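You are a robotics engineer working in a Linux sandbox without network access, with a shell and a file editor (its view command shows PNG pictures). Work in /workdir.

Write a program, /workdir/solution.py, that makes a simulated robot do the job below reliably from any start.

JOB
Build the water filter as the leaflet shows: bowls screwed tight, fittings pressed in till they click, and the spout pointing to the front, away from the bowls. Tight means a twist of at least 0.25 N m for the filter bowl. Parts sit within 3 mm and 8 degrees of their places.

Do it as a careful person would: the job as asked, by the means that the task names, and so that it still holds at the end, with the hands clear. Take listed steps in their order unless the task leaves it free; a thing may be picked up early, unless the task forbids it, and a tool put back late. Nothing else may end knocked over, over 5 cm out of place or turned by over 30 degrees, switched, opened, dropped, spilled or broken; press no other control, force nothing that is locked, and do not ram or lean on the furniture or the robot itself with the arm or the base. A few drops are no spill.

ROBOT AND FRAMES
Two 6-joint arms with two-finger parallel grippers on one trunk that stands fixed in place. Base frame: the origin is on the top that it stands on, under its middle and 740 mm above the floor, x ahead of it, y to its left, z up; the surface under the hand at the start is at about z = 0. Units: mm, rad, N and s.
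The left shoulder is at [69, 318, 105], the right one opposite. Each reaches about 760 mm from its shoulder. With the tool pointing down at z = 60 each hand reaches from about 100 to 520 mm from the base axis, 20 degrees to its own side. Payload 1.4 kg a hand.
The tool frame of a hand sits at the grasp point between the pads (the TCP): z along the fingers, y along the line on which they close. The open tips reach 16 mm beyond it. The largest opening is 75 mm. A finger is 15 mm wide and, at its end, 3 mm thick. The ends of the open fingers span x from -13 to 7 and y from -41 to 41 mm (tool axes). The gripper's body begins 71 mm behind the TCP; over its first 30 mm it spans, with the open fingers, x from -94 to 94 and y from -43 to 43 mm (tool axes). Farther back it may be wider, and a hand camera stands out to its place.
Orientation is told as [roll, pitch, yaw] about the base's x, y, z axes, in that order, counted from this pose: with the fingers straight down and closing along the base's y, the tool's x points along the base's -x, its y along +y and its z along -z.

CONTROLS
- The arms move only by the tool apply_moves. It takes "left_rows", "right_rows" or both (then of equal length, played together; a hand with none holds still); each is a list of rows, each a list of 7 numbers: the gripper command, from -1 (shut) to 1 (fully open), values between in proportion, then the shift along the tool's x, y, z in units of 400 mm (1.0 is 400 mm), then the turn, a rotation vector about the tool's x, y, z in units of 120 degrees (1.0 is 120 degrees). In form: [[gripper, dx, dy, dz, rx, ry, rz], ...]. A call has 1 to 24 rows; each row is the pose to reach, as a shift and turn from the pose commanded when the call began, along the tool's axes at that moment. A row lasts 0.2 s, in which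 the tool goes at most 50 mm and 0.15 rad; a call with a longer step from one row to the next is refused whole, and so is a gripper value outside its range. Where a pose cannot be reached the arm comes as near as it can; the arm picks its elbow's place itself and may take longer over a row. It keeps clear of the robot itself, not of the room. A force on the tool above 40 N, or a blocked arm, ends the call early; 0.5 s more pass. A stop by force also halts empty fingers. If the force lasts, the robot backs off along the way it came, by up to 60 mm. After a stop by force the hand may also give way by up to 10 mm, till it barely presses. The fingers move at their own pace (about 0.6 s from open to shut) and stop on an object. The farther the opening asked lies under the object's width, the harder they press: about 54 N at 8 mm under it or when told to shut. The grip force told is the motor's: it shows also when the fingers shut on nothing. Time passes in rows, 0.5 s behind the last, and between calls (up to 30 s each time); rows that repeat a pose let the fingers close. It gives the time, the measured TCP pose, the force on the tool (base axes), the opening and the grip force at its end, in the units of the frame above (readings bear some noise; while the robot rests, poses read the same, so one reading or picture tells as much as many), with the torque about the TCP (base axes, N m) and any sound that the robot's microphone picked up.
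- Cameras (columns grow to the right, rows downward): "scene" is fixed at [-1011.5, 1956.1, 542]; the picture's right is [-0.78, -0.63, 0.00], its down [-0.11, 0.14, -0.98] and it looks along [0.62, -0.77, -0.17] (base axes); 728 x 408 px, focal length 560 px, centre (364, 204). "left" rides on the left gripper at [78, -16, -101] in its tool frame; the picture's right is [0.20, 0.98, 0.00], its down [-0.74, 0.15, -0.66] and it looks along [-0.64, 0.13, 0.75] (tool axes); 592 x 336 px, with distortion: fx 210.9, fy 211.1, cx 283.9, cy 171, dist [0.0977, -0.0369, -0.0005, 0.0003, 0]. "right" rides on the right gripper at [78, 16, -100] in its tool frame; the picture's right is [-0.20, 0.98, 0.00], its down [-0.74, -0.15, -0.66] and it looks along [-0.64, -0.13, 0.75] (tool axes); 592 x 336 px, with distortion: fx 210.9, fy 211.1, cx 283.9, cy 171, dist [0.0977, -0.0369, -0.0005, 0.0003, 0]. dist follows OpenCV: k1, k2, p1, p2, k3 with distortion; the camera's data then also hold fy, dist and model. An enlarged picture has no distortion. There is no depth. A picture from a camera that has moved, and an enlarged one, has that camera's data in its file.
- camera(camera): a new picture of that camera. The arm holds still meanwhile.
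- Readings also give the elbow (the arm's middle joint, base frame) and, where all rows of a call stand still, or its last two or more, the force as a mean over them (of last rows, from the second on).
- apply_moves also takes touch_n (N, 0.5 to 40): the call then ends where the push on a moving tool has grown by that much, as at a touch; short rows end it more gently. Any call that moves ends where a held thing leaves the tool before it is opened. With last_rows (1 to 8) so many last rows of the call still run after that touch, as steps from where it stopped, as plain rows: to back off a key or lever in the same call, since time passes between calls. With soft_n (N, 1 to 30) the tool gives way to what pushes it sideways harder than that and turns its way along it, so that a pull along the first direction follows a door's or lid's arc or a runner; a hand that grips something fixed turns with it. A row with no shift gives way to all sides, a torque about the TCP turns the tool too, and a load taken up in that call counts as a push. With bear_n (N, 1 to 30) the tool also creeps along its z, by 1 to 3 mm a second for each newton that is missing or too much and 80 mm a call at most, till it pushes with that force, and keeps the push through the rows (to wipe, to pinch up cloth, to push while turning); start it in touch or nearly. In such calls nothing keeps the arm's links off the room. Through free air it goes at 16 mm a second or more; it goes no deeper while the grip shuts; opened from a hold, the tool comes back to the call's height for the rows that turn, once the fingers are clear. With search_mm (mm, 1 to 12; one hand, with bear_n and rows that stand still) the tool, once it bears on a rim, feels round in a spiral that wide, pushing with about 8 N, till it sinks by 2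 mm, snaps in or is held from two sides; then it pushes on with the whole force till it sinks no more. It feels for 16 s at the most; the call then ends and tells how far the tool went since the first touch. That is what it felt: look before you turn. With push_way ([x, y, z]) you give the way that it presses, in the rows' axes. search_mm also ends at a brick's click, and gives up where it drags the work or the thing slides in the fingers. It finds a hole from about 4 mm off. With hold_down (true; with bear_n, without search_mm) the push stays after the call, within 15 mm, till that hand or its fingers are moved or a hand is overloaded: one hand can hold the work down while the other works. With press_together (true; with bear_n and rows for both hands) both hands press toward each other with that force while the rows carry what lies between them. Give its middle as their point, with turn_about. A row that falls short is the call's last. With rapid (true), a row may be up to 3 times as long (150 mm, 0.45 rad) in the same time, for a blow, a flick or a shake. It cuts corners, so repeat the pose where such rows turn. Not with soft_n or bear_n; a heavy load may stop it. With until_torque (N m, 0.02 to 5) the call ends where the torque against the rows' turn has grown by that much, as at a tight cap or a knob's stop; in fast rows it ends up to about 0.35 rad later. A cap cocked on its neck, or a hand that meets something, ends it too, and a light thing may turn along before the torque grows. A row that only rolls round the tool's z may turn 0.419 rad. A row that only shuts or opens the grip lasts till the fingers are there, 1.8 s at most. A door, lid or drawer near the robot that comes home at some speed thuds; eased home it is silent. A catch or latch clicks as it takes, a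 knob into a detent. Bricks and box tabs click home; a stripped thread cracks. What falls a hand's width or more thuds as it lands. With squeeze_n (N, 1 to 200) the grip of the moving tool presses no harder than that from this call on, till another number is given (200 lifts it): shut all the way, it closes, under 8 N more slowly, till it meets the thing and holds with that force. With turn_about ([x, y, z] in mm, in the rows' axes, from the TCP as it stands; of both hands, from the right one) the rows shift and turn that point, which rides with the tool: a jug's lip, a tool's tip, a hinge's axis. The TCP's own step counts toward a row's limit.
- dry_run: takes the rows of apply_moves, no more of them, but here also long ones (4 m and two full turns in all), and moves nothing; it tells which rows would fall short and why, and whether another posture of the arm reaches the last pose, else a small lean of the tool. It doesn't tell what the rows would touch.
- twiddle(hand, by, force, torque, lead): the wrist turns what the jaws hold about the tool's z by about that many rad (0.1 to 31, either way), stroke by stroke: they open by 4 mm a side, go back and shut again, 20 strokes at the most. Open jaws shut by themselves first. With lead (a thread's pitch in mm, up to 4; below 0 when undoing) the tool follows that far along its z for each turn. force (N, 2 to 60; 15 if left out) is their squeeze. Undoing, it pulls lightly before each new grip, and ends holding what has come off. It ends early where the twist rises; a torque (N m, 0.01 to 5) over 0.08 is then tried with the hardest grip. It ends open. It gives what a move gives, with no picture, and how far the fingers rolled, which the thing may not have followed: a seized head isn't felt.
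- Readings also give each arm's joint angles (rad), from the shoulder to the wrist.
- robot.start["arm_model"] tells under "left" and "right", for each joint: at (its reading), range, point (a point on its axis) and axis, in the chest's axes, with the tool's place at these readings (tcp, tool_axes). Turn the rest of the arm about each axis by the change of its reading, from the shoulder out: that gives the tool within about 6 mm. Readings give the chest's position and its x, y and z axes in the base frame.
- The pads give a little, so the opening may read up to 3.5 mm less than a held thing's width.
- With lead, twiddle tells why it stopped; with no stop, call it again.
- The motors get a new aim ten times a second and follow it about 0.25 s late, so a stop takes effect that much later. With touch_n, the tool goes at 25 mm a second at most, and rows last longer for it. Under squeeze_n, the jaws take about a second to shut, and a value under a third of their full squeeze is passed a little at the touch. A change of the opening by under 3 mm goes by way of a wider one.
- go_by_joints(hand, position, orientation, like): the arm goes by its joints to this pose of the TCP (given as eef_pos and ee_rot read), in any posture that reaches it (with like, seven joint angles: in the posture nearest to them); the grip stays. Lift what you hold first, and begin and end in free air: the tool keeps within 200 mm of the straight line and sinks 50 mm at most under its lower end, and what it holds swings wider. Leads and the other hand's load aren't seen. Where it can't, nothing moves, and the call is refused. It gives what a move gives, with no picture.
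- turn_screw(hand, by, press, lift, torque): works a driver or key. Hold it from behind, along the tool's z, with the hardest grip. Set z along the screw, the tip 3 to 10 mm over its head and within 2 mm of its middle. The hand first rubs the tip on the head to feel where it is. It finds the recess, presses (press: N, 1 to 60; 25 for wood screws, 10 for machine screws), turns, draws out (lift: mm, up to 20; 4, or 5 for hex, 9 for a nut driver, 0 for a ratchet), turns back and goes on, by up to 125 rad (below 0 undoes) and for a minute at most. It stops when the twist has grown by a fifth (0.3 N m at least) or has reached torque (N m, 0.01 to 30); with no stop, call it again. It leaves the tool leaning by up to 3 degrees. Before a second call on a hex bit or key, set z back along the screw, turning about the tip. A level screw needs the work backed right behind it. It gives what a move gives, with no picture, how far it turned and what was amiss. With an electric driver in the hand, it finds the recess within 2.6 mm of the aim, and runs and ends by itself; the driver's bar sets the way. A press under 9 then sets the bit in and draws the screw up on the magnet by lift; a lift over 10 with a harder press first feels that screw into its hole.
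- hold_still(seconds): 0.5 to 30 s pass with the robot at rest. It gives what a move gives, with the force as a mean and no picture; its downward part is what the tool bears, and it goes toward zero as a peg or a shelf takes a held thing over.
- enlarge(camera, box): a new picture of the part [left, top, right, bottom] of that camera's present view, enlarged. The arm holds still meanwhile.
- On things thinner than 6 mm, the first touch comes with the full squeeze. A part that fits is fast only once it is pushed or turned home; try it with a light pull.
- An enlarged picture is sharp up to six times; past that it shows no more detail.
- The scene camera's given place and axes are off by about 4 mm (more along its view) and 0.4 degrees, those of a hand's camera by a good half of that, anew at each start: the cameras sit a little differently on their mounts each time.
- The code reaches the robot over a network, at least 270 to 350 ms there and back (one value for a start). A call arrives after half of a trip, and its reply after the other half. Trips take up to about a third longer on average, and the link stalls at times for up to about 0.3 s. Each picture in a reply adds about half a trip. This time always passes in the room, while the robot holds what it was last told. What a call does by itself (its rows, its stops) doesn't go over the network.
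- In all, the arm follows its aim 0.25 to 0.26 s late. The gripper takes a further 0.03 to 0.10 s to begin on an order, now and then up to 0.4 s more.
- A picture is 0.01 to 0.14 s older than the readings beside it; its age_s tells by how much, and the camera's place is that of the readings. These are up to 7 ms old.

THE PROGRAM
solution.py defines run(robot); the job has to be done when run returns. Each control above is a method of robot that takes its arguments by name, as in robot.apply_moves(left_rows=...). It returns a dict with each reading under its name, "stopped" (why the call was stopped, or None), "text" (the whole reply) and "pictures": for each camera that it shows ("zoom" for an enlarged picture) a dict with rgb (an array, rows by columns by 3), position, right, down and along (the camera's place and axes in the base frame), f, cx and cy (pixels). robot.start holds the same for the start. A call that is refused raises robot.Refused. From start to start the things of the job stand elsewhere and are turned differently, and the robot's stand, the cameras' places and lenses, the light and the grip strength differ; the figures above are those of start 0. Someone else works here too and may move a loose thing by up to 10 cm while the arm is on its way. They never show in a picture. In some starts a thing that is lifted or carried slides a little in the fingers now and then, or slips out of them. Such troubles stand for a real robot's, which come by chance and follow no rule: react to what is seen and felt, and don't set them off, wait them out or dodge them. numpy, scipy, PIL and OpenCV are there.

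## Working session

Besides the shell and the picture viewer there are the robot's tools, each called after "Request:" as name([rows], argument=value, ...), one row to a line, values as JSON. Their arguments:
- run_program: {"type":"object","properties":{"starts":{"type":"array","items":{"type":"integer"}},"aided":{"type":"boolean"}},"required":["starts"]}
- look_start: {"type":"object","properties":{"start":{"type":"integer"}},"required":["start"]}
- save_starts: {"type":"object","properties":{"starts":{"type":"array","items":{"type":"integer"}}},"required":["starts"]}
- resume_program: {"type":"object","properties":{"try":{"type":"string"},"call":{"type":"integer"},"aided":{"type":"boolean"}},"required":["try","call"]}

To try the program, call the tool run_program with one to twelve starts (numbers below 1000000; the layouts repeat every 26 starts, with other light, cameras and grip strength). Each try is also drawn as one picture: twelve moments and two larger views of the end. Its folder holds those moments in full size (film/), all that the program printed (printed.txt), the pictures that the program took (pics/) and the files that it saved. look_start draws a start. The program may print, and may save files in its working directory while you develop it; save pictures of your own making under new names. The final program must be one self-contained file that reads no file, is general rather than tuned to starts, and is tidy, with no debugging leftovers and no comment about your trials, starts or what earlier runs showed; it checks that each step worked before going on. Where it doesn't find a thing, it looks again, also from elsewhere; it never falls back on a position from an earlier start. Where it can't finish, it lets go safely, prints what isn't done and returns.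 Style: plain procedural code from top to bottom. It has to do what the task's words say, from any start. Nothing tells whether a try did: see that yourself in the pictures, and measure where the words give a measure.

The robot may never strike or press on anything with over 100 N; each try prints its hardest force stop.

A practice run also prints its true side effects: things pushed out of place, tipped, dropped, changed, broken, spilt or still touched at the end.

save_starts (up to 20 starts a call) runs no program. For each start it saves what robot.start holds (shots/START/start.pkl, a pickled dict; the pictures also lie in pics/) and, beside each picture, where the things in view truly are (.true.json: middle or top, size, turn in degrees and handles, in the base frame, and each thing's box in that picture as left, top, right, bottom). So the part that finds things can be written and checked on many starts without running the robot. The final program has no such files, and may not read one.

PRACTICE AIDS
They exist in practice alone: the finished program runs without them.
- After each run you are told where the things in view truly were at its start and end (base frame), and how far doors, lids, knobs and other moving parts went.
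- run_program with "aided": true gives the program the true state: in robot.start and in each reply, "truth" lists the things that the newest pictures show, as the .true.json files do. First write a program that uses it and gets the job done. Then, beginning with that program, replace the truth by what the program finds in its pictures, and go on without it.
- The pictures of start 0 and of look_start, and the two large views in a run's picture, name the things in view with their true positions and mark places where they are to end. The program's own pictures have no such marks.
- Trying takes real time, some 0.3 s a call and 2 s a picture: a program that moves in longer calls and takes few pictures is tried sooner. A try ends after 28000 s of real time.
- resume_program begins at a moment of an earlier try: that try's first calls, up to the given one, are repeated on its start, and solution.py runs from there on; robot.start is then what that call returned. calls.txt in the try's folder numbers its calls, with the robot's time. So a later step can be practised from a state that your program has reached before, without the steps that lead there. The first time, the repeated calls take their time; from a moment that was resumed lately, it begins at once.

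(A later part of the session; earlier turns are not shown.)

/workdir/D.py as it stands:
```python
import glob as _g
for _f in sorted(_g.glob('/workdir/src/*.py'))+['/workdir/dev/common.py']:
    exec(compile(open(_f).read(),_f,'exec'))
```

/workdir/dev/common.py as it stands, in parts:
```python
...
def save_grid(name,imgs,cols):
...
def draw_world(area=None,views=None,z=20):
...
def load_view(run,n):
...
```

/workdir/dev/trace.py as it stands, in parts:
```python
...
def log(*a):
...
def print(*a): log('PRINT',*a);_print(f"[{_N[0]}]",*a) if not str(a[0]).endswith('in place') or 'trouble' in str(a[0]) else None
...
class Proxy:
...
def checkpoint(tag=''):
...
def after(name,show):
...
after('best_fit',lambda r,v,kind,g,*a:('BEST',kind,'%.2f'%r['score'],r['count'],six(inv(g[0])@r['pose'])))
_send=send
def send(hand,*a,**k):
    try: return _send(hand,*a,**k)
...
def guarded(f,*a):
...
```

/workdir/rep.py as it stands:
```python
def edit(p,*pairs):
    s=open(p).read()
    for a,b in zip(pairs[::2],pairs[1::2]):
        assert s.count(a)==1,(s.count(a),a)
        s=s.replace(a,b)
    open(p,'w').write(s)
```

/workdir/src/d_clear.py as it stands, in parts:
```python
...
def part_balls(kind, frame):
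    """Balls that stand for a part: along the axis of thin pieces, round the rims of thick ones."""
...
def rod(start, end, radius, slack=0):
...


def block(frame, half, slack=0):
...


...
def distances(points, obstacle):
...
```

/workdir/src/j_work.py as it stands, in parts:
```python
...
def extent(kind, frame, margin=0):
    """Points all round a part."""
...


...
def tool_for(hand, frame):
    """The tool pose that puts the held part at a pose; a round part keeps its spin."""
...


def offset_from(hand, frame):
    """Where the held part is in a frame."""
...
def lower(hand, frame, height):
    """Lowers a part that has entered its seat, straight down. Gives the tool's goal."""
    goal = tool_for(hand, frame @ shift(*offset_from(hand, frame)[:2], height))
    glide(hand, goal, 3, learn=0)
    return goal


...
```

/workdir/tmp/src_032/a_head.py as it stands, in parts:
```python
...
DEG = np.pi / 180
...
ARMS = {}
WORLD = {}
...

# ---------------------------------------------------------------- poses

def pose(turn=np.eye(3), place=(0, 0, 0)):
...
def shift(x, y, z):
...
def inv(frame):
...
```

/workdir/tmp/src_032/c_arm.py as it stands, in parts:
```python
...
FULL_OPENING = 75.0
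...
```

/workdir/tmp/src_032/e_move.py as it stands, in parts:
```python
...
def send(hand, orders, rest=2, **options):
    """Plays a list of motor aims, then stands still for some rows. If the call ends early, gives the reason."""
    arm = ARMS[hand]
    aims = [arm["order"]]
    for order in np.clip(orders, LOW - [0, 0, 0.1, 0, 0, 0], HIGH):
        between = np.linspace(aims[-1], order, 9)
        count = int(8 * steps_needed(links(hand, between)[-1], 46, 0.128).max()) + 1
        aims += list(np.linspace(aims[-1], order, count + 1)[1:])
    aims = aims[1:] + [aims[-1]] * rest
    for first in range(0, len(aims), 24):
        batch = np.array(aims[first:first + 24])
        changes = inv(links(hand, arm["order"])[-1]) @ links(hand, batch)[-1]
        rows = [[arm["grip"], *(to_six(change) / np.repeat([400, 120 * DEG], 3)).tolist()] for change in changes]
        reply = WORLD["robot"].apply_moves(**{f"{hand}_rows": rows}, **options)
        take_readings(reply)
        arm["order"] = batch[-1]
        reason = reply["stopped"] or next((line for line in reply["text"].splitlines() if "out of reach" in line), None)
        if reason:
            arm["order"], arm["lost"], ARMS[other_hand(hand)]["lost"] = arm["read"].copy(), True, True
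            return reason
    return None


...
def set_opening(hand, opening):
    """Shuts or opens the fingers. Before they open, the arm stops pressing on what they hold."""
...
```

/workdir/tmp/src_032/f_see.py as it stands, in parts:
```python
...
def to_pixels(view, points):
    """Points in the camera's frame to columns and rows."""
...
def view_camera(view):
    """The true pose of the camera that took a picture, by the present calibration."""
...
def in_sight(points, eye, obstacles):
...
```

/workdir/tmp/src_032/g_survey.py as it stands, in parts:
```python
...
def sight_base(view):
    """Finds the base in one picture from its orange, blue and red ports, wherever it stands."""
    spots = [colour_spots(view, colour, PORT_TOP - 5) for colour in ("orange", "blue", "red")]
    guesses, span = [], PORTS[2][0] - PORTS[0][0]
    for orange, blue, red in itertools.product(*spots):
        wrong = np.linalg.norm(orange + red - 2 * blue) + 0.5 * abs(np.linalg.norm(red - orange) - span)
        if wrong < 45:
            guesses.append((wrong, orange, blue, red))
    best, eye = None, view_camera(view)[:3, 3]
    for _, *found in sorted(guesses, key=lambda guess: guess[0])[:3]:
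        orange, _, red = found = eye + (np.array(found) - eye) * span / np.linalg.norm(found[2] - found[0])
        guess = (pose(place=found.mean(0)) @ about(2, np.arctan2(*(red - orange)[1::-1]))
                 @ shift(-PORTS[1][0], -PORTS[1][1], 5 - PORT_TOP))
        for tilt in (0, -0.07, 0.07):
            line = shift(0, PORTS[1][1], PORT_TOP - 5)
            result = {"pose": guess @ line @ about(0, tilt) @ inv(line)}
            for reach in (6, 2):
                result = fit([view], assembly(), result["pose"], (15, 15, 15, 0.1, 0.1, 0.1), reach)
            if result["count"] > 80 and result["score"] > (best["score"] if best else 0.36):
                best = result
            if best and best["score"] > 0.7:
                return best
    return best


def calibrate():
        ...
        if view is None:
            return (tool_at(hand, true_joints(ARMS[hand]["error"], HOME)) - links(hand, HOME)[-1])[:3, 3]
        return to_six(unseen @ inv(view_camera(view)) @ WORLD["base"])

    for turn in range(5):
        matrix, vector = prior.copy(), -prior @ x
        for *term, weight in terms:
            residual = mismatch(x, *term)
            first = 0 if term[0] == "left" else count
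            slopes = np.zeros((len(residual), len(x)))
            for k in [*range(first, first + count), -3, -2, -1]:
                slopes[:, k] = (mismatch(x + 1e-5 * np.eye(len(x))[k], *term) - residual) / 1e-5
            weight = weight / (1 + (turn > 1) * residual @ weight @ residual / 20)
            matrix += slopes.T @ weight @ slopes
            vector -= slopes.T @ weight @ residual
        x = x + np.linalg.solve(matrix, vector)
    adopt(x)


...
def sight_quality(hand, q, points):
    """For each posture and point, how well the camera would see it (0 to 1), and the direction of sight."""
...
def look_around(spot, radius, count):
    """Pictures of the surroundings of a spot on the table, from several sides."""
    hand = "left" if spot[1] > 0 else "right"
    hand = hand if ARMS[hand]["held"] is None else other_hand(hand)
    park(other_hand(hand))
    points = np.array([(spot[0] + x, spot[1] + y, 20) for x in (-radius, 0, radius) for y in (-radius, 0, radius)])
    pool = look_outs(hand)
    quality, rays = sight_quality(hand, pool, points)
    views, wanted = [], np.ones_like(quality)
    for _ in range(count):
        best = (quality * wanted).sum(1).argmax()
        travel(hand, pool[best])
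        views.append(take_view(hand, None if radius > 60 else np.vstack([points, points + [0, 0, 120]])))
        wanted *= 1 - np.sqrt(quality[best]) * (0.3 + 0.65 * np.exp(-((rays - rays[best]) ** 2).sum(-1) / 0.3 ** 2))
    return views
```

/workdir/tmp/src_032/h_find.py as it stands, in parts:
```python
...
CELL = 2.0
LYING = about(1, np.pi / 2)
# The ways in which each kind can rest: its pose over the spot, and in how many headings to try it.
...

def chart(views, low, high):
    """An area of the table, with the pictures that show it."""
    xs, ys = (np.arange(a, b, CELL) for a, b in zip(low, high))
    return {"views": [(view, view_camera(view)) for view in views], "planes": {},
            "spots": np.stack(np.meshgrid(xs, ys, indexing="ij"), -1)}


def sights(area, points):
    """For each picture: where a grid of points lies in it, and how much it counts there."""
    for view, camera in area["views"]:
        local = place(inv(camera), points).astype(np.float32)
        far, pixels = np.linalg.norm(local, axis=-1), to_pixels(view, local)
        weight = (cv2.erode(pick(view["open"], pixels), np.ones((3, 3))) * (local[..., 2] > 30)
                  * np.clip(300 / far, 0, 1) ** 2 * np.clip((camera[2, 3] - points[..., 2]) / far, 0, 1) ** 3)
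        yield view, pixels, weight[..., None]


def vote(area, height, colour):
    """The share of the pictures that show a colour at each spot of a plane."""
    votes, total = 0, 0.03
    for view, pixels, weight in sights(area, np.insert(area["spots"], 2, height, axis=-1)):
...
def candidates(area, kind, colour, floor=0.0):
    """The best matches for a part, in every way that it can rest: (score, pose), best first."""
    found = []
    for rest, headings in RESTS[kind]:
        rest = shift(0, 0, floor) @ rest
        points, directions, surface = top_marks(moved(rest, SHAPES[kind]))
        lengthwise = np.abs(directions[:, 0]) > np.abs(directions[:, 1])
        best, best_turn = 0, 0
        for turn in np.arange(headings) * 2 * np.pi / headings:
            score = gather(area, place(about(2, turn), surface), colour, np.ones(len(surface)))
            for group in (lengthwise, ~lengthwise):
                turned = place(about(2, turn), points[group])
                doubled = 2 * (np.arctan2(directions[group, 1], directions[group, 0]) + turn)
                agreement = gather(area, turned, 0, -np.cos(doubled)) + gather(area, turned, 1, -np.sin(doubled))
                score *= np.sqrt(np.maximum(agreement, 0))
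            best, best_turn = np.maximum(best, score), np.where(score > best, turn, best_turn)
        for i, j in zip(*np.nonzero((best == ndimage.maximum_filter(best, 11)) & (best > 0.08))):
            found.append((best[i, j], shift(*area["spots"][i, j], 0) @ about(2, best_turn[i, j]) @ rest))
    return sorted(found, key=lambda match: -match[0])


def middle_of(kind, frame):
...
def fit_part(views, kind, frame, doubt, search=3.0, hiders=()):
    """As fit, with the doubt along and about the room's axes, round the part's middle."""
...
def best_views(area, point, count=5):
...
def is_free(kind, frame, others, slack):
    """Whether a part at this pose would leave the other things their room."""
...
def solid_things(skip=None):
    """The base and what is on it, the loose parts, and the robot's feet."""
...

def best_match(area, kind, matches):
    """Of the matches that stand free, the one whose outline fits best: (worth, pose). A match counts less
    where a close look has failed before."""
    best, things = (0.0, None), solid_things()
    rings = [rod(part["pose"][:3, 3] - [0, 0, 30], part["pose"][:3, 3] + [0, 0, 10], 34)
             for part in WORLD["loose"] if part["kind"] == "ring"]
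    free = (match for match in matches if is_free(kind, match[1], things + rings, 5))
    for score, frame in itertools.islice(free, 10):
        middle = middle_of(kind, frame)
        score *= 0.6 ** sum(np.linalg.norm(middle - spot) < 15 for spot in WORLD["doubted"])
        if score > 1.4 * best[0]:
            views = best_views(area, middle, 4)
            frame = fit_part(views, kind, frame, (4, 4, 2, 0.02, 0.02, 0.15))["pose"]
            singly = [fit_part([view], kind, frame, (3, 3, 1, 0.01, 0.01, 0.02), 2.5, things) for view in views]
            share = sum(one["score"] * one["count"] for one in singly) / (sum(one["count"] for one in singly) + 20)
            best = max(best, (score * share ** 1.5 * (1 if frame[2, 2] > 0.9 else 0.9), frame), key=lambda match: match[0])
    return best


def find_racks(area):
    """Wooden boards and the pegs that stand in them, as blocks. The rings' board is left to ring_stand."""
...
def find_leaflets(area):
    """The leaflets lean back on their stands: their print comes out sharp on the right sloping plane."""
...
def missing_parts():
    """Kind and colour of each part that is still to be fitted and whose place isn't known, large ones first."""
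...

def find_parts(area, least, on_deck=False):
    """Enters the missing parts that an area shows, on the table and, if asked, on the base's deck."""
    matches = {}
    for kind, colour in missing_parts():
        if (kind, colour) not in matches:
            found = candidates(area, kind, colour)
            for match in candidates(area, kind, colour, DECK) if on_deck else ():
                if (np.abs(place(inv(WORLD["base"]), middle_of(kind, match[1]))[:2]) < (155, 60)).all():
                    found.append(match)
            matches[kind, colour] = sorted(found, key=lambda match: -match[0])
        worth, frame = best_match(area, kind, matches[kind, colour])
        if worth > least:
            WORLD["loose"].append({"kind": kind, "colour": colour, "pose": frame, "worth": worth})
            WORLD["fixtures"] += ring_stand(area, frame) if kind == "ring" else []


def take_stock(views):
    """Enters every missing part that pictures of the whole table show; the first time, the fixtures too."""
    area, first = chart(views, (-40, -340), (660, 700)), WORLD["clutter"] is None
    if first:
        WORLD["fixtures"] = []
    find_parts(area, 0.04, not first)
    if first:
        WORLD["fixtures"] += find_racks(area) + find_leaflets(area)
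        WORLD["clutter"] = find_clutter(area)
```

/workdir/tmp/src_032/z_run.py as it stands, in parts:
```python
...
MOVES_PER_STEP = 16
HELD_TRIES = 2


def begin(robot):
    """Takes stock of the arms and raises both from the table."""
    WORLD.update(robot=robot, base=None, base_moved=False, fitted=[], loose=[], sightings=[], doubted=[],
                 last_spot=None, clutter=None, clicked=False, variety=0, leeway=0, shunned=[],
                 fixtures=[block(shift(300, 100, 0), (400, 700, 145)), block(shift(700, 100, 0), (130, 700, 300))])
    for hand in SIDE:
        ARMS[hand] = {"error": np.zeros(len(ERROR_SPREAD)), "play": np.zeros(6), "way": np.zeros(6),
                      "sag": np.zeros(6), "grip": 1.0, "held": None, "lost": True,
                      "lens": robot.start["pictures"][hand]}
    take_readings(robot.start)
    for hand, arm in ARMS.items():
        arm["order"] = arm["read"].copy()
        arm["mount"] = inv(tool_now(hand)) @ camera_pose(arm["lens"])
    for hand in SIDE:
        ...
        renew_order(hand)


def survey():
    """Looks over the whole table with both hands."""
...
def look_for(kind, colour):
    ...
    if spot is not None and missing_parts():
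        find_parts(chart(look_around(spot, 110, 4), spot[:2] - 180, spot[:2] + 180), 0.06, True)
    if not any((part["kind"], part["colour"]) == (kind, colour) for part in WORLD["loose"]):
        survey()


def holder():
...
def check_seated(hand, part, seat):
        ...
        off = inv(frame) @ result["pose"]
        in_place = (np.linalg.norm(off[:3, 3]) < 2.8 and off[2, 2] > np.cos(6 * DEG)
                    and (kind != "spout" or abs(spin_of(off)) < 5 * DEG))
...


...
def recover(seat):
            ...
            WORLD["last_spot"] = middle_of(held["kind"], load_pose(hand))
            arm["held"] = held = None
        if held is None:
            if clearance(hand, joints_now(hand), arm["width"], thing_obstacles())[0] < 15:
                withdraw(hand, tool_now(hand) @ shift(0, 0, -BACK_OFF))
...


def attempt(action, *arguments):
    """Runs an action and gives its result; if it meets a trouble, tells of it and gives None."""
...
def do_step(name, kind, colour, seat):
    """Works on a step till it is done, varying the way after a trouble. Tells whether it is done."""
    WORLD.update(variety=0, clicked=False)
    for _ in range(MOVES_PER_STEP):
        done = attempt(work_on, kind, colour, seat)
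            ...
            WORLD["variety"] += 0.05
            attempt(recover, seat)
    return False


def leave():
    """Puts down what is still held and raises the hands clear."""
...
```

View /workdir/tmp/v.png

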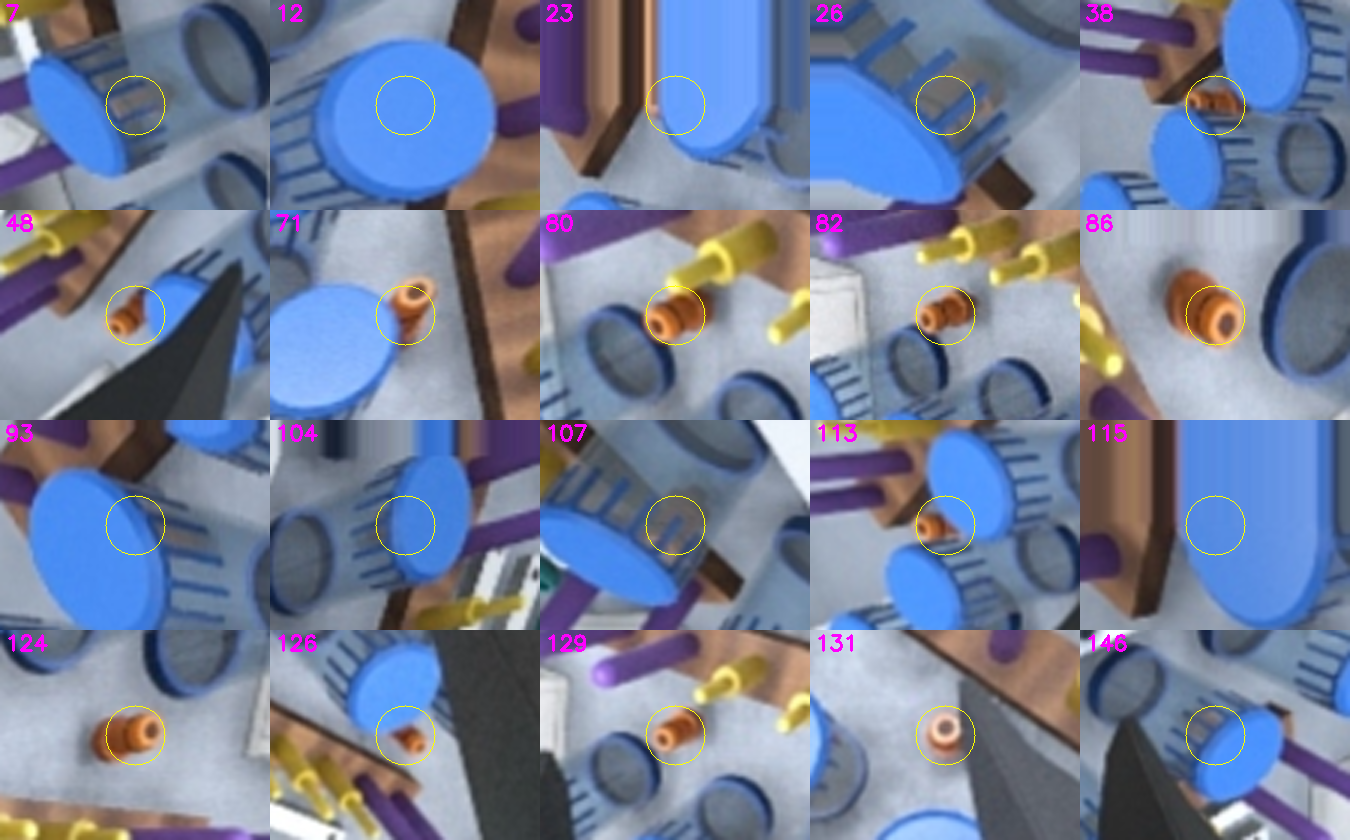

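```bash
cd /workdir; nproc; free -g | head -2; cp -r src tmp/src_033b; cat > t26.py <<'E'
# offline stock taking from the survey views of traced runs
from D import *
from t23 import first_state
def survey_views(run):
    path=min(glob.glob(f'/workdir/runs/{run}/state_*.pkl'),key=lambda f:int(f.split('_')[-1][:-4]));N=int(path.split('_')[-1][:-4])
    ns=sorted(n for n in (int(f.split('/v')[-1][:-4]) for f in glob.glob(f'/workdir/runs/{run}/views/v*.pkl')) if n<=N)
    vs=[load_view(run,n) for n in ns];vs=[v for v in vs if v['f']<215]
    d=pickle.load(open(path,'rb'));ARMS.update(d['arms']);WORLD.update(d['world'],leeway=0)
    return vs
if __name__=='__main__':
  for run in sys.argv[1:]:
    vs=survey_views(run);old=WORLD['loose'];of=WORLD['fixtures'];WORLD.update(loose=[],clutter=None,doubted=[]);t=time.process_time()
    take_stock(vs);o=[]
    for p in WORLD['loose']:
        m=middle_of(p['kind'],p['pose']);q=[q for q in old if (q['kind'],q['colour'])==(p['kind'],p['colour']) and np.linalg.norm(middle_of(q['kind'],q['pose'])-m)<6 and q['pose'][:3,2]@p['pose'][:3,2]>.9]
        o.append('%s%.2f/%.2f'%(p['kind'][:2],p['worth'],q[0]['worth']) if q else '%s%.2f NEW(%d,%d,%d|%d)'%(p['kind'][:2],p['worth'],*m,np.arccos(p['pose'][2,2].clip(-1,1))/DEG))
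    print(run,'%.0fs'%(time.process_time()-t),*o[6:],*[x for x in o[:6] if 'NEW' in x],'fix',len(WORLD['fixtures']),len(of),'MISSING' if missing_parts() else '',flush=True)
E
python3 - <<'E'
from rep import edit
edit('src/h_find.py',
'''def chart(views, low, high):
    """An area of the table, with the pictures that show it."""
    xs, ys = (np.arange(a, b, CELL) for a, b in zip(low, high))
    return {"views": [(view, view_camera(view)) for view in views], "planes": {},
            "spots": np.stack(np.meshgrid(xs, ys, indexing="ij"), -1)}
''','''def chart(views, low, high):
    """An area of the table, with the pictures that show it."""
    xs, ys = (np.arange(a, b, CELL) for a, b in zip(low, high))
    return {"views": [(view, view_camera(view)) for view in views], "planes": {},
            "spots": np.stack(np.meshgrid(xs, ys, indexing="ij"), -1)}


def past_tall_parts(area):
    """The same area, without what the known bowls and cartridges hide in each picture."""
    known = [(part["kind"], part["pose"]) for part in WORLD["loose"]]
    known += [(part["kind"], WORLD["base"] @ part["seat"]) for part in WORLD["fitted"]]
    views = []
    for view, camera in area["views"]:
        mask = view["open"].copy()
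        for local in (extent(kind, inv(camera) @ frame) for kind, frame in known if kind in TALL):
            if local[:, 2].min() > 20:
                cv2.fillConvexPoly(mask, cv2.convexHull(np.clip(to_pixels(view, local), -9999, 9999).astype(np.int32)), 0)
        views.append((dict(view, open=mask), camera))
    return dict(area, views=views, planes={})
''',
'''LYING = about''','''TALL = ("bowl", "cartridge")
LYING = about''',
'''    matches = {}
    for kind, colour in missing_parts():
        if (kind, colour) not in matches:
''','''    matches = {}
    for kind, colour in missing_parts():
        if kind not in TALL and all(sought in TALL for sought, _ in matches):
            area = past_tall_parts(area)
        if (kind, colour) not in matches:
''')
E
cat > par.sh <<'E'
#!/bin/bash
# par.sh script args... : one process per arg, 4 at a time
s=$1; shift; printf '%s\n' "$@" | OMP_NUM_THREADS=1 OPENBLAS_NUM_THREADS=1 xargs -P ${P:-4} -n 1 python3 $s
E
chmod +x par.sh; time ./par.sh t26.py $(ls runs | grep "^03[13]_")
```

```text
2
               total        used        free      shared  buff/cache   available
Mem:               3           0           3           0           0           3
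031_start21 39s ri0.51/0.56 ri0.38/0.51 ri0.31/0.40 kn0.31/0.34 kn0.29/0.32 ni0.25/0.23 sp0.18/0.19 fix 16 16 
031_start18 40s ri0.37/0.44 ri0.27/0.38 ri0.26/0.41 kn0.29/0.29 kn0.33/0.34 ni0.20/0.20 sp0.15/0.18 fix 18 18 
031_start15 41s ri0.44/0.51 ri0.26/0.38 ri0.26/0.36 kn0.33/0.37 kn0.28/0.31 ni0.17/0.21 sp0.15/0.16 fix 18 18 
031_start10 42s ri0.35/0.42 ri0.35/0.45 ri0.25/0.39 kn0.33/0.34 kn0.30/0.30 ni0.23/0.28 sp0.15/0.16 fix 16 16 
031_start24 44s ri0.42/0.50 ri0.41/0.50 ri0.28/0.37 kn0.30/0.28 kn0.31/0.32 ni0.26/0.28 sp0.10/0.10 fix 17 17 
031_start30 41s ri0.19/0.25 ri0.17/0.19 ri0.16/0.23 kn0.17/0.22 kn0.24/0.27 ni0.06/0.07 sp0.18/0.19 fix 17 17 
031_start29 43s ri0.38/0.41 ri0.25/0.35 ri0.23/0.35 kn0.31/0.33 kn0.21/0.24 ni0.17/0.20 sp0.05/0.07 fix 16 17 
031_start38 48s ri0.35/0.47 ri0.28/0.38 ri0.23/0.33 kn0.32/0.32 kn0.34/0.35 ni0.15/0.18 sp0.12/0.12 fix 17 19 
031_start8 41s ri0.57/0.62 ri0.41/0.49 ri0.27/0.39 kn0.36/0.37 kn0.36/0.37 ni0.14/0.16 sp0.16/0.18 fix 18 18 
033_start57 41s ri0.40/0.49 ri0.36/0.44 ri0.36/0.48 kn0.35/0.38 kn0.36/0.39 ni0.20/0.22 sp0.14/0.15 fix 16 17 
031_start51 51s ri0.45/0.50 ri0.32/0.44 ri0.28/0.36 kn0.27/0.29 kn0.27/0.25 ni0.12/0.12 sp0.09/0.10 fix 15 15 
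033_start58 42s ri0.39/0.49 ri0.26/0.40 ri0.25/0.39 kn0.29/0.31 kn0.28/0.27 ni0.14/0.13 sp0.16/0.17 fix 15 15 
033_start59 39s ri0.38/0.38 ri0.29/0.38 ri0.28/0.42 kn0.37/0.40 kn0.31/0.33 ni0.12/0.15 sp0.22/0.21 fix 16 16 
033_start61 40s ri0.40/0.49 ri0.35/0.48 ri0.34/0.45 kn0.36/0.37 kn0.31/0.30 ni0.21/0.25 sp0.10/0.10 fix 16 16 
033_start63 37s ri0.48/0.55 ri0.38/0.45 ri0.31/0.39 kn0.32/0.28 kn0.37/0.40 ni0.19/0.20 sp0.21/0.21 fix 17 16 
033_start65 39s ri0.31/0.40 ri0.30/0.40 ri0.30/0.39 kn0.33/0.37 kn0.34/0.35 ni0.22/0.23 sp0.17/0.19 fix 17 18 
033_start69 39s ri0.38/0.45 ri0.33/0.45 ri0.22/0.33 kn0.29/0.29 kn0.32/0.33 ni0.23/0.22 sp0.16/0.17 fix 17 17 
033_start68 40s ri0.46/0.54 ri0.40/0.52 ri0.31/0.46 kn0.30/0.30 kn0.40/0.41 ni0.07 NEW(448,-160,22|0) sp0.17/0.19 fix 17 17 
033_start66 40s ri0.39/0.44 ri0.27/0.39 ri0.27/0.35 kn0.21/0.20 kn0.31/0.24 ni0.15/0.17 sp0.15/0.16 fix 16 16 
033_start72 39s ri0.44/0.53 ri0.32/0.42 ri0.25/0.35 kn0.36/0.37 kn0.36/0.39 ni0.20/0.19 sp0.22/0.20 fix 17 17 
033_start75 40s ri0.46/0.54 ri0.34/0.45 ri0.29/0.44 kn0.28/0.33 kn0.25/0.26 ni0.15/0.16 sp0.14/0.16 fix 17 17 
real	7m55.501s
user	14m38.270s
sys	0m19.914s
```

```bash
cd /workdir; cat > t27.py <<'E'
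from t26 import *
import t26
for run in sys.argv[1:]:
    vs=survey_views(run);old=WORLD['loose'];WORLD['doubted']=[]
    if not any(p['kind']=='nipple' for p in old): old.append(dict(kind='nipple',colour='orange',pose=shift(448,-160,0)))
    area=chart(vs,(-40,-340),(660,700));o=[]
    for a in (area,past_tall_parts(area)):
        o.append('|')
        for kind,colour in (('knob','red'),('knob','blue'),('nipple','orange'),('spout','chrome')):
            c=candidates(a,kind,colour)
            WORLD['loose']=[p for p in old if (p['kind'],p['colour'])!=(kind,colour)];t=best_match(a,kind,c)
            WORLD['loose']=old;f=best_match(a,kind,c)
            o.append('%s %.2f/%.3f'%(kind[:2],t[0],f[0]))
    print(run,*o,flush=True)
E
time P=2 ./par.sh t27.py 031_start30 031_start29 033_start68 031_start51 031_start24 033_start59 033_start66 031_start38
```

```text
031_start30 | kn 0.24/0.000 kn 0.17/0.000 ni 0.06/0.000 sp 0.18/0.068 | kn 0.24/0.000 kn 0.17/0.000 ni 0.06/0.000 sp 0.18/0.073
031_start29 | kn 0.23/0.000 kn 0.31/0.000 ni 0.17/0.030 sp 0.05/0.029 | kn 0.21/0.000 kn 0.31/0.000 ni 0.17/0.030 sp 0.05/0.037
033_start68 | kn 0.40/0.000 kn 0.30/0.000 ni 0.02/0.023 sp 0.17/0.026 | kn 0.40/0.000 kn 0.30/0.000 ni 0.07/0.023 sp 0.17/0.026
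031_start51 | kn 0.23/0.000 kn 0.27/0.000 ni 0.12/0.000 sp 0.09/0.068 | kn 0.27/0.000 kn 0.27/0.000 ni 0.12/0.000 sp 0.09/0.068
031_start24 | kn 0.31/0.000 kn 0.30/0.000 ni 0.26/0.000 sp 0.09/0.041 | kn 0.31/0.000 kn 0.30/0.000 ni 0.26/0.000 sp 0.10/0.039
033_start59 | kn 0.31/0.000 kn 0.37/0.000 ni 0.13/0.025 sp 0.21/0.034 | kn 0.31/0.000 kn 0.37/0.000 ni 0.12/0.025 sp 0.22/0.035
033_start66 | kn 0.31/0.000 kn 0.21/0.000 ni 0.15/0.000 sp 0.15/0.032 | kn 0.31/0.000 kn 0.21/0.000 ni 0.15/0.000 sp 0.15/0.033
031_start38 | kn 0.34/0.000 kn 0.32/0.000 ni 0.15/0.020 sp 0.12/0.039 | kn 0.34/0.000 kn 0.32/0.000 ni 0.15/0.020 sp 0.12/0.039
real	2m35.296s
user	4m47.859s
sys	0m6.384s
```

```bash
cd /workdir; cat > t28.py <<'E'
from t26 import *
for run in sys.argv[1:]:
    vs=survey_views(run);old=WORLD['loose'];WORLD['doubted']=[]
    area=chart(vs,(-40,-340),(660,700));a=past_tall_parts(area)
    kind,colour='spout','chrome';c=candidates(a,kind,colour)
    img=draw_world(area);x1,y1=area['spots'][-1,-1];o=[]
    for k in range(3):
        f=best_match(a,kind,c)
        if f[1] is None: break
        m=middle_of(kind,f[1]);o.append('%.3f (%d,%d|%d)'%(f[0],*m[:2],np.arccos(f[1][2,2].clip(-1,1))/DEG))
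        for b in part_balls(kind,f[1]): cv2.circle(img,(int((y1-b[1])*1.7/CELL),int((x1-b[0])*1.7/CELL)),3,(255,0,0) if k==0 else (0,255,0),1)
        WORLD['loose']=WORLD['loose']+[dict(kind=kind,colour=colour,pose=f[1])]
    print(run,*o,flush=True);cv2.imwrite(f'tmp/fs_{run}.png',img[...,::-1])
E
P=2 ./par.sh t28.py 031_start30 031_start51 031_start24 031_start29; python3 -c "
from D import *
save_grid('tmp/v.png',[cv2.imread(f'tmp/fs_{r}.png')[...,::-1] for r in '031_start30 031_start51 031_start24 031_start29'.split()],2)"
```

```text
031_start30 0.073 (288,-311|0) 0.024 (197,-238|0) 0.024 (380,-314|1)
031_start51 0.068 (219,-189|1) 0.038 (606,-202|0) 0.037 (267,-190|1)
031_start24 0.039 (263,-7|0) 0.034 (352,-155|1) 0.029 (407,-6|0)
031_start29 0.037 (384,-266|0) 0.026 (374,-284|0) 0.024 (213,-271|0)
```

View /workdir/tmp/v.png

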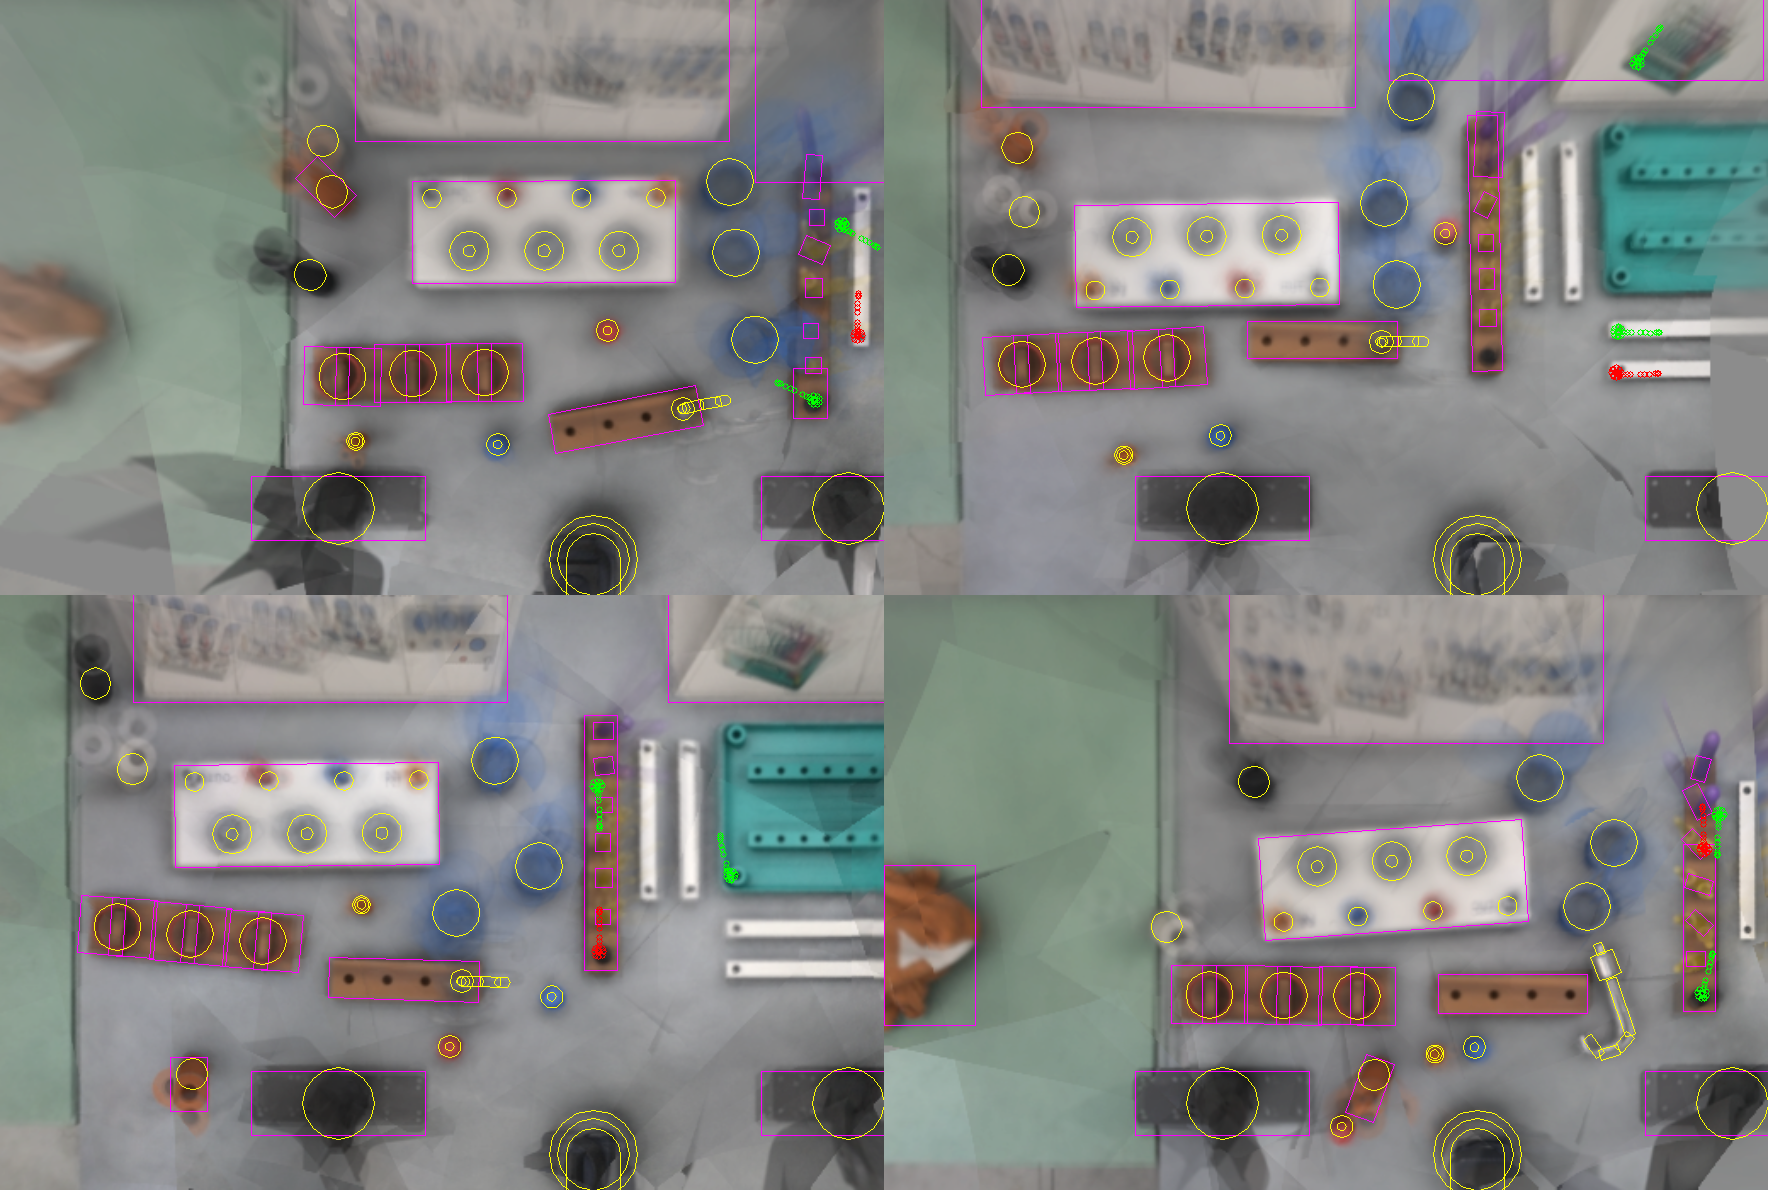

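```bash
cd /workdir; python3 - <<'E'
from rep import edit
edit('src/h_find.py',
'''def best_match(area, kind, matches):
    """Of the matches that stand free, the one whose outline fits best: (worth, pose). A match counts less
    where a close look has failed before."""
    best, things = (0.0, None), solid_things()
    rings = [rod(part["pose"][:3, 3] - [0, 0, 30], part["pose"][:3, 3] + [0, 0, 10], 34)
             for part in WORLD["loose"] if part["kind"] == "ring"]
    free = (match for match in matches if is_free(kind, match[1], things + rings, 5))
    for score, frame in itertools.islice(free, 10):
        middle = middle_of(kind, frame)
        score *= 0.6 ** sum(np.linalg.norm(middle - spot) < 15 for spot in WORLD["doubted"])
        if score > 1.4 * best[0]:
            views = best_views(area, middle, 4)
            frame = fit_part(views, kind, frame, (4, 4, 2, 0.02, 0.02, 0.15))["pose"]
            singly = [fit_part([view], kind, frame, (3, 3, 1, 0.01, 0.01, 0.02), 2.5, things) for view in views]
            share = sum(one["score"] * one["count"] for one in singly) / (sum(one["count"] for one in singly) + 20)
            best = max(best, (score * share ** 1.5 * (1 if frame[2, 2] > 0.9 else 0.9), frame), key=lambda match: match[0])
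    return best
''','''def outline_share(views, kind, frame):
    """Fits a part to some pictures. Gives the share of its outline that they show, and its pose."""
    frame, things = fit_part(views, kind, frame, (4, 4, 2, 0.02, 0.02, 0.15))["pose"], solid_things()
    singly = [fit_part([view], kind, frame, (3, 3, 1, 0.01, 0.01, 0.02), 2.5, things) for view in views]
    return sum(one["score"] * one["count"] for one in singly) / (sum(one["count"] for one in singly) + 20), frame


def best_match(area, kind, matches):
    """Of the matches that stand free, the one whose outline fits best: (worth, pose). A match counts less
    where a close look has failed before."""
    best = 0.0, None
    things = solid_things() + [rod(part["pose"][:3, 3] - [0, 0, 30], part["pose"][:3, 3] + [0, 0, 10], 34)
                               for part in WORLD["loose"] if part["kind"] == "ring"]
    for score, frame in itertools.islice((match for match in matches if is_free(kind, match[1], things, 5)), 10):
        middle = middle_of(kind, frame)
        score *= 0.6 ** sum(np.linalg.norm(middle - spot) < 15 for spot in WORLD["doubted"])
        if score > 1.4 * best[0]:
            share, frame = outline_share(best_views(area, middle, 4), kind, frame)
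            best = max(best, (score * share ** 1.5 * (1 if frame[2, 2] > 0.9 else 0.9), frame), key=first)
    return best


def sure_match(area, kind, matches):
    """The pose of the best match, or None. A weak match has to stand a closer look."""
    for _ in range(3):
        worth, frame = best_match(area, kind, matches)
        if frame is None or worth > 0.11:
            return frame
        spot = middle_of(kind, frame)
        near = [np.linalg.norm(middle_of(kind, match[1]) - spot) < 25 for match in matches]
        guesses = [frame] + [match[1] for match in itertools.compress(matches, near)][:5]
        views = look_around(spot, 50, 2)
        share, frame = max((outline_share(views, kind, guess) for guess in guesses), key=first)
        if share > 0.4:
            return frame
        matches = [match for match, is_near in zip(matches, near) if not is_near]
    return None
''',
'''def find_parts(area, least, on_deck=False):''','''def find_parts(area, on_deck):''',
'''        worth, frame = best_match(area, kind, matches[kind, colour])
        if worth > least:
            WORLD["loose"].append({"kind": kind, "colour": colour, "pose": frame, "worth": worth})
''','''        frame = sure_match(area, kind, matches[kind, colour])
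        if frame is not None:
            WORLD["loose"].append({"kind": kind, "colour": colour, "pose": frame})
''',
'''    area, first = chart(views, (-40, -340), (660, 700)), WORLD["clutter"] is None
    if first:
        WORLD["fixtures"] = []
    find_parts(area, 0.04, not first)
    if first:
        WORLD["fixtures"] += find_racks(area) + find_leaflets(area)
''','''    area = chart(views, (-40, -340), (660, 700))
    find_parts(area, WORLD["clutter"] is not None)
    if WORLD["clutter"] is None:
        WORLD["fixtures"] = WORLD["fixtures"][len(UNSEEN):] + find_racks(area) + find_leaflets(area)
''',
'''            matches[kind, colour] = sorted(found, key=lambda match: -match[0])''','''            matches[kind, colour] = sorted(found, key=first, reverse=True)''',
'''    return sorted(found, key=lambda match: -match[0])
''','''    return sorted(found, key=first, reverse=True)
''',
'''TALL = ("bowl", "cartridge")
''','''TALL = ("bowl", "cartridge")
# Till the table has been seen, the arms keep out of all the room that things on it can take up.
UNSEEN = [block(shift(300, 100, 0), (400, 700, 145)), block(shift(700, 100, 0), (130, 700, 300))]
''',
'''def chart(views, low, high):''','''def first(items):
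    return items[0]


def chart(views, low, high):''')
edit('src/g_survey.py',
'''    for _, *found in sorted(guesses, key=lambda guess: guess[0])[:3]:''','''    for _, *found in sorted(guesses, key=first)[:3]:''',
'''            first = 0 if term[0] == "left" else count
''','''            own = 0 if term[0] == "left" else count
''','range(first, first + count)','range(own, own + count)',
'''    quality, rays = sight_quality(hand, pool, points)
''','''    quality, rays = sight_quality(hand, pool, points)
    hiders = [piece for piece in solid_things() if distances(points[len(points) // 2], piece) > 12]
    ends = np.broadcast_to(points, rays.shape).reshape(-1, 3)
    quality *= 0.1 + 0.9 * in_sight(ends, ends - 220 * rays.reshape(-1, 3), hiders).reshape(quality.shape)
''')
edit('src/e_move.py','''    for first in range(0, len(aims), 24):
        batch = np.array(aims[first:first + 24])''','''    for start in range(0, len(aims), 24):
        batch = np.array(aims[start:start + 24])''')
edit('src/z_run.py',
'''                 last_spot=None, clutter=None, clicked=False, variety=0, leeway=0, shunned=[],
                 fixtures=[block(shift(300, 100, 0), (400, 700, 145)), block(shift(700, 100, 0), (130, 700, 300))])''',
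'''                 last_spot=None, clutter=None, clicked=False, variety=0, leeway=0, shunned=[], fixtures=list(UNSEEN))''',
'''spot[:2] + 180), 0.06, True)''','''spot[:2] + 180), True)''',
'''        in_place = (np.linalg.norm(off[:3, 3]) < 2.8 and''','''        in_place = (np.hypot(np.hypot(*off[:2, 3]), max(off[2, 3], 0)) < 2.8 and''',
'''            arm["held"] = held = None
''','''            arm["held"] = held = None
            set_opening(hand, FULL_OPENING / 2)
''')
edit('src/j_work.py',
'''    goal = tool_for(hand, frame @ shift(*offset_from(hand, frame)[:2], height))
''','''    goal = tool_for(hand, frame @ shift(*np.minimum(offset_from(hand, frame), (np.inf, np.inf, height))))
''')
E
grep -n "first" src/*.py | grep -v '"""' | cut -c1-150; for r in 65 68; do grep -A12 "^check_seated.*spout" runs/033_start$r/trace.txt | grep "BEST\|PRINT\|fit" | head; grep "BEST spout" runs/033_start$r/trace.txt; done
```

```text
src/a_head.py:3:Order: nipple and knobs, seal rings, cartridges, bowls, spout. The arms first calibrate themselves on
src/g_survey.py:49:    for _, *found in sorted(guesses, key=first)[:3]:
src/h_find.py:20:def first(items):
src/h_find.py:135:    return sorted(found, key=first, reverse=True)
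src/h_find.py:205:            best = max(best, (score * share ** 1.5 * (1 if frame[2, 2] > 0.9 else 0.9), frame), key=first)
src/h_find.py:219:        share, frame = max((outline_share(views, kind, guess) for guess in guesses), key=first)
src/h_find.py:300:            matches[kind, colour] = sorted(found, key=first, reverse=True)
    fit 2v 22b s=0.54 n=1189 d=[-0.3, -2.3, 0.1, -0.1, 0.3, -0.4]
    fit 2v 22b s=0.56 n=1346 d=[0.1, -2.6, -2.8, -0.3, -0.0, -0.3]
    fit 2v 22b s=0.56 n=1346 d=[-0.0, -0.1, 0.0, -0.0, -0.0, -0.0]
    fit 2v 22b s=0.56 n=1362 d=[-8.7, -2.5, -2.8, -0.2, -0.0, -0.3]
BEST spout 0.59 221 [0.7, 0.0, -0.6, 1.4, 0.0, -4.4]
BEST spout 0.67 229 [-0.5, 0.1, 0.3, -1.1, 0.1, 3.4]
BEST spout 0.45 327 [-0.9, -0.3, -2.8, -0.6, -0.2, 2.6]
BEST spout 0.72 223 [1.6, 0.8, 0.9, 0.2, 0.1, -0.6]
BEST spout 0.71 241 [0.3, -0.5, -0.9, -0.1, -0.2, 0.1]
BEST spout 0.53 319 [0.8, 0.0, -0.1, 0.2, -0.1, 0.8]
    fit 2v 22b s=0.53 n=1280 d=[0.1, -1.7, 2.1, -0.0, -0.1, -0.5]
    fit 2v 22b s=0.54 n=1280 d=[-0.0, -0.0, 0.0, -0.0, -0.0, -0.0]
BEST spout 0.56 224 [-1.4, 2.7, 1.3, 1.4, -0.2, -4.3]
BEST spout 0.68 235 [0.6, -0.0, -0.9, -1.1, -0.1, 3.6]
BEST spout 0.46 341 [1.5, -0.3, -2.6, -1.2, -0.8, 0.7]
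BEST spout 0.76 211 [-2.5, 2.2, 0.7, 1.1, 0.8, 0.2]
BEST spout 0.76 216 [-0.6, -0.2, -1.6, -0.2, 0.2, -0.3]
BEST spout 0.56 289 [1.0, 0.0, -0.7, 0.1, -0.6, -0.4]
```

```bash
cd /workdir; python3 - <<'E'
from rep import edit
edit('src/h_find.py','''def first(items):
    return items[0]


''','')
edit('src/a_head.py','''# ---------------------------------------------------------------- poses
''','''def first(items):
    return items[0]


# ---------------------------------------------------------------- poses
''')
edit('src/z_run.py',
'''HELD_TRIES = 2
''','''SEARCHES_PER_STEP = 5
HELD_TRIES = 2
''',
'''for part in WORLD["loose"]):
        survey()
''','''for part in WORLD["loose"]):
        WORLD["searches"] += 1
        survey()
''',
'''    WORLD.update(variety=0, clicked=False)
''','''    WORLD.update(variety=0, searches=0, clicked=False)
''',
'''            attempt(recover, seat)
    return False
''','''            attempt(recover, seat)
        if WORLD["searches"] >= SEARCHES_PER_STEP and (kind, colour) in missing_parts():
            break
    return False
''')
edit('dev/trace.py','''_send=send
''','''after('best_match',lambda r,a,kind,m:('MATCH',kind,'%.3f'%r[0],None if r[1] is None else middle_of(kind,r[1])))
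after('outline_share',lambda r,v,kind,f:('SHARE',kind,'%.2f'%r[0],middle_of(kind,r[1]),'tilt %.0f'%(np.arccos(r[1][2,2].clip(-1,1))/DEG),'close' if v and v[0]['f']>215 else ''))
def which_run(robot):
    for r in sorted(glob.glob('/workdir/runs/03[13]_*'),reverse=True):
        d=pickle.load(open(sorted(glob.glob(r+'/state_*.pkl'))[0],'rb'))
        if np.allclose(d['arms']['left']['lens']['position'],robot.start['pictures']['left']['position'],atol=.3): return os.path.basename(r)
_send=send
''')
E
cat > dev/m5.py <<'E'
_take_stock=take_stock
def take_stock(views):
    _take_stock(views)
    area=past_tall_parts(chart(views,(-40,-340),(660,700)));log('FALSE ONES');_QUIET[0]=True
    for kind,colour in (('spout','chrome'),('nipple','orange')):
        log('RESULT',kind,sure_match(area,kind,candidates(area,kind,colour)) is not None)
    log('TRUE ONES')
    for p in list(WORLD['loose']):
        if p['kind'] in('spout','nipple') or (p['kind'],p['colour']) in(('knob','red'),('cartridge','white')):
            keep=WORLD['loose'];WORLD['loose']=[q for q in keep if q is not p]
            outline_share(look_around(middle_of(p['kind'],p['pose']),50,2),p['kind'],p['pose']);WORLD['loose']=keep
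def job(robot):
    begin(robot);survey();checkpoint()
def run(robot): guarded(job,Proxy(robot))
E
./build.sh dev/trace.py dev/m5.py
```

```text
(no output)
```

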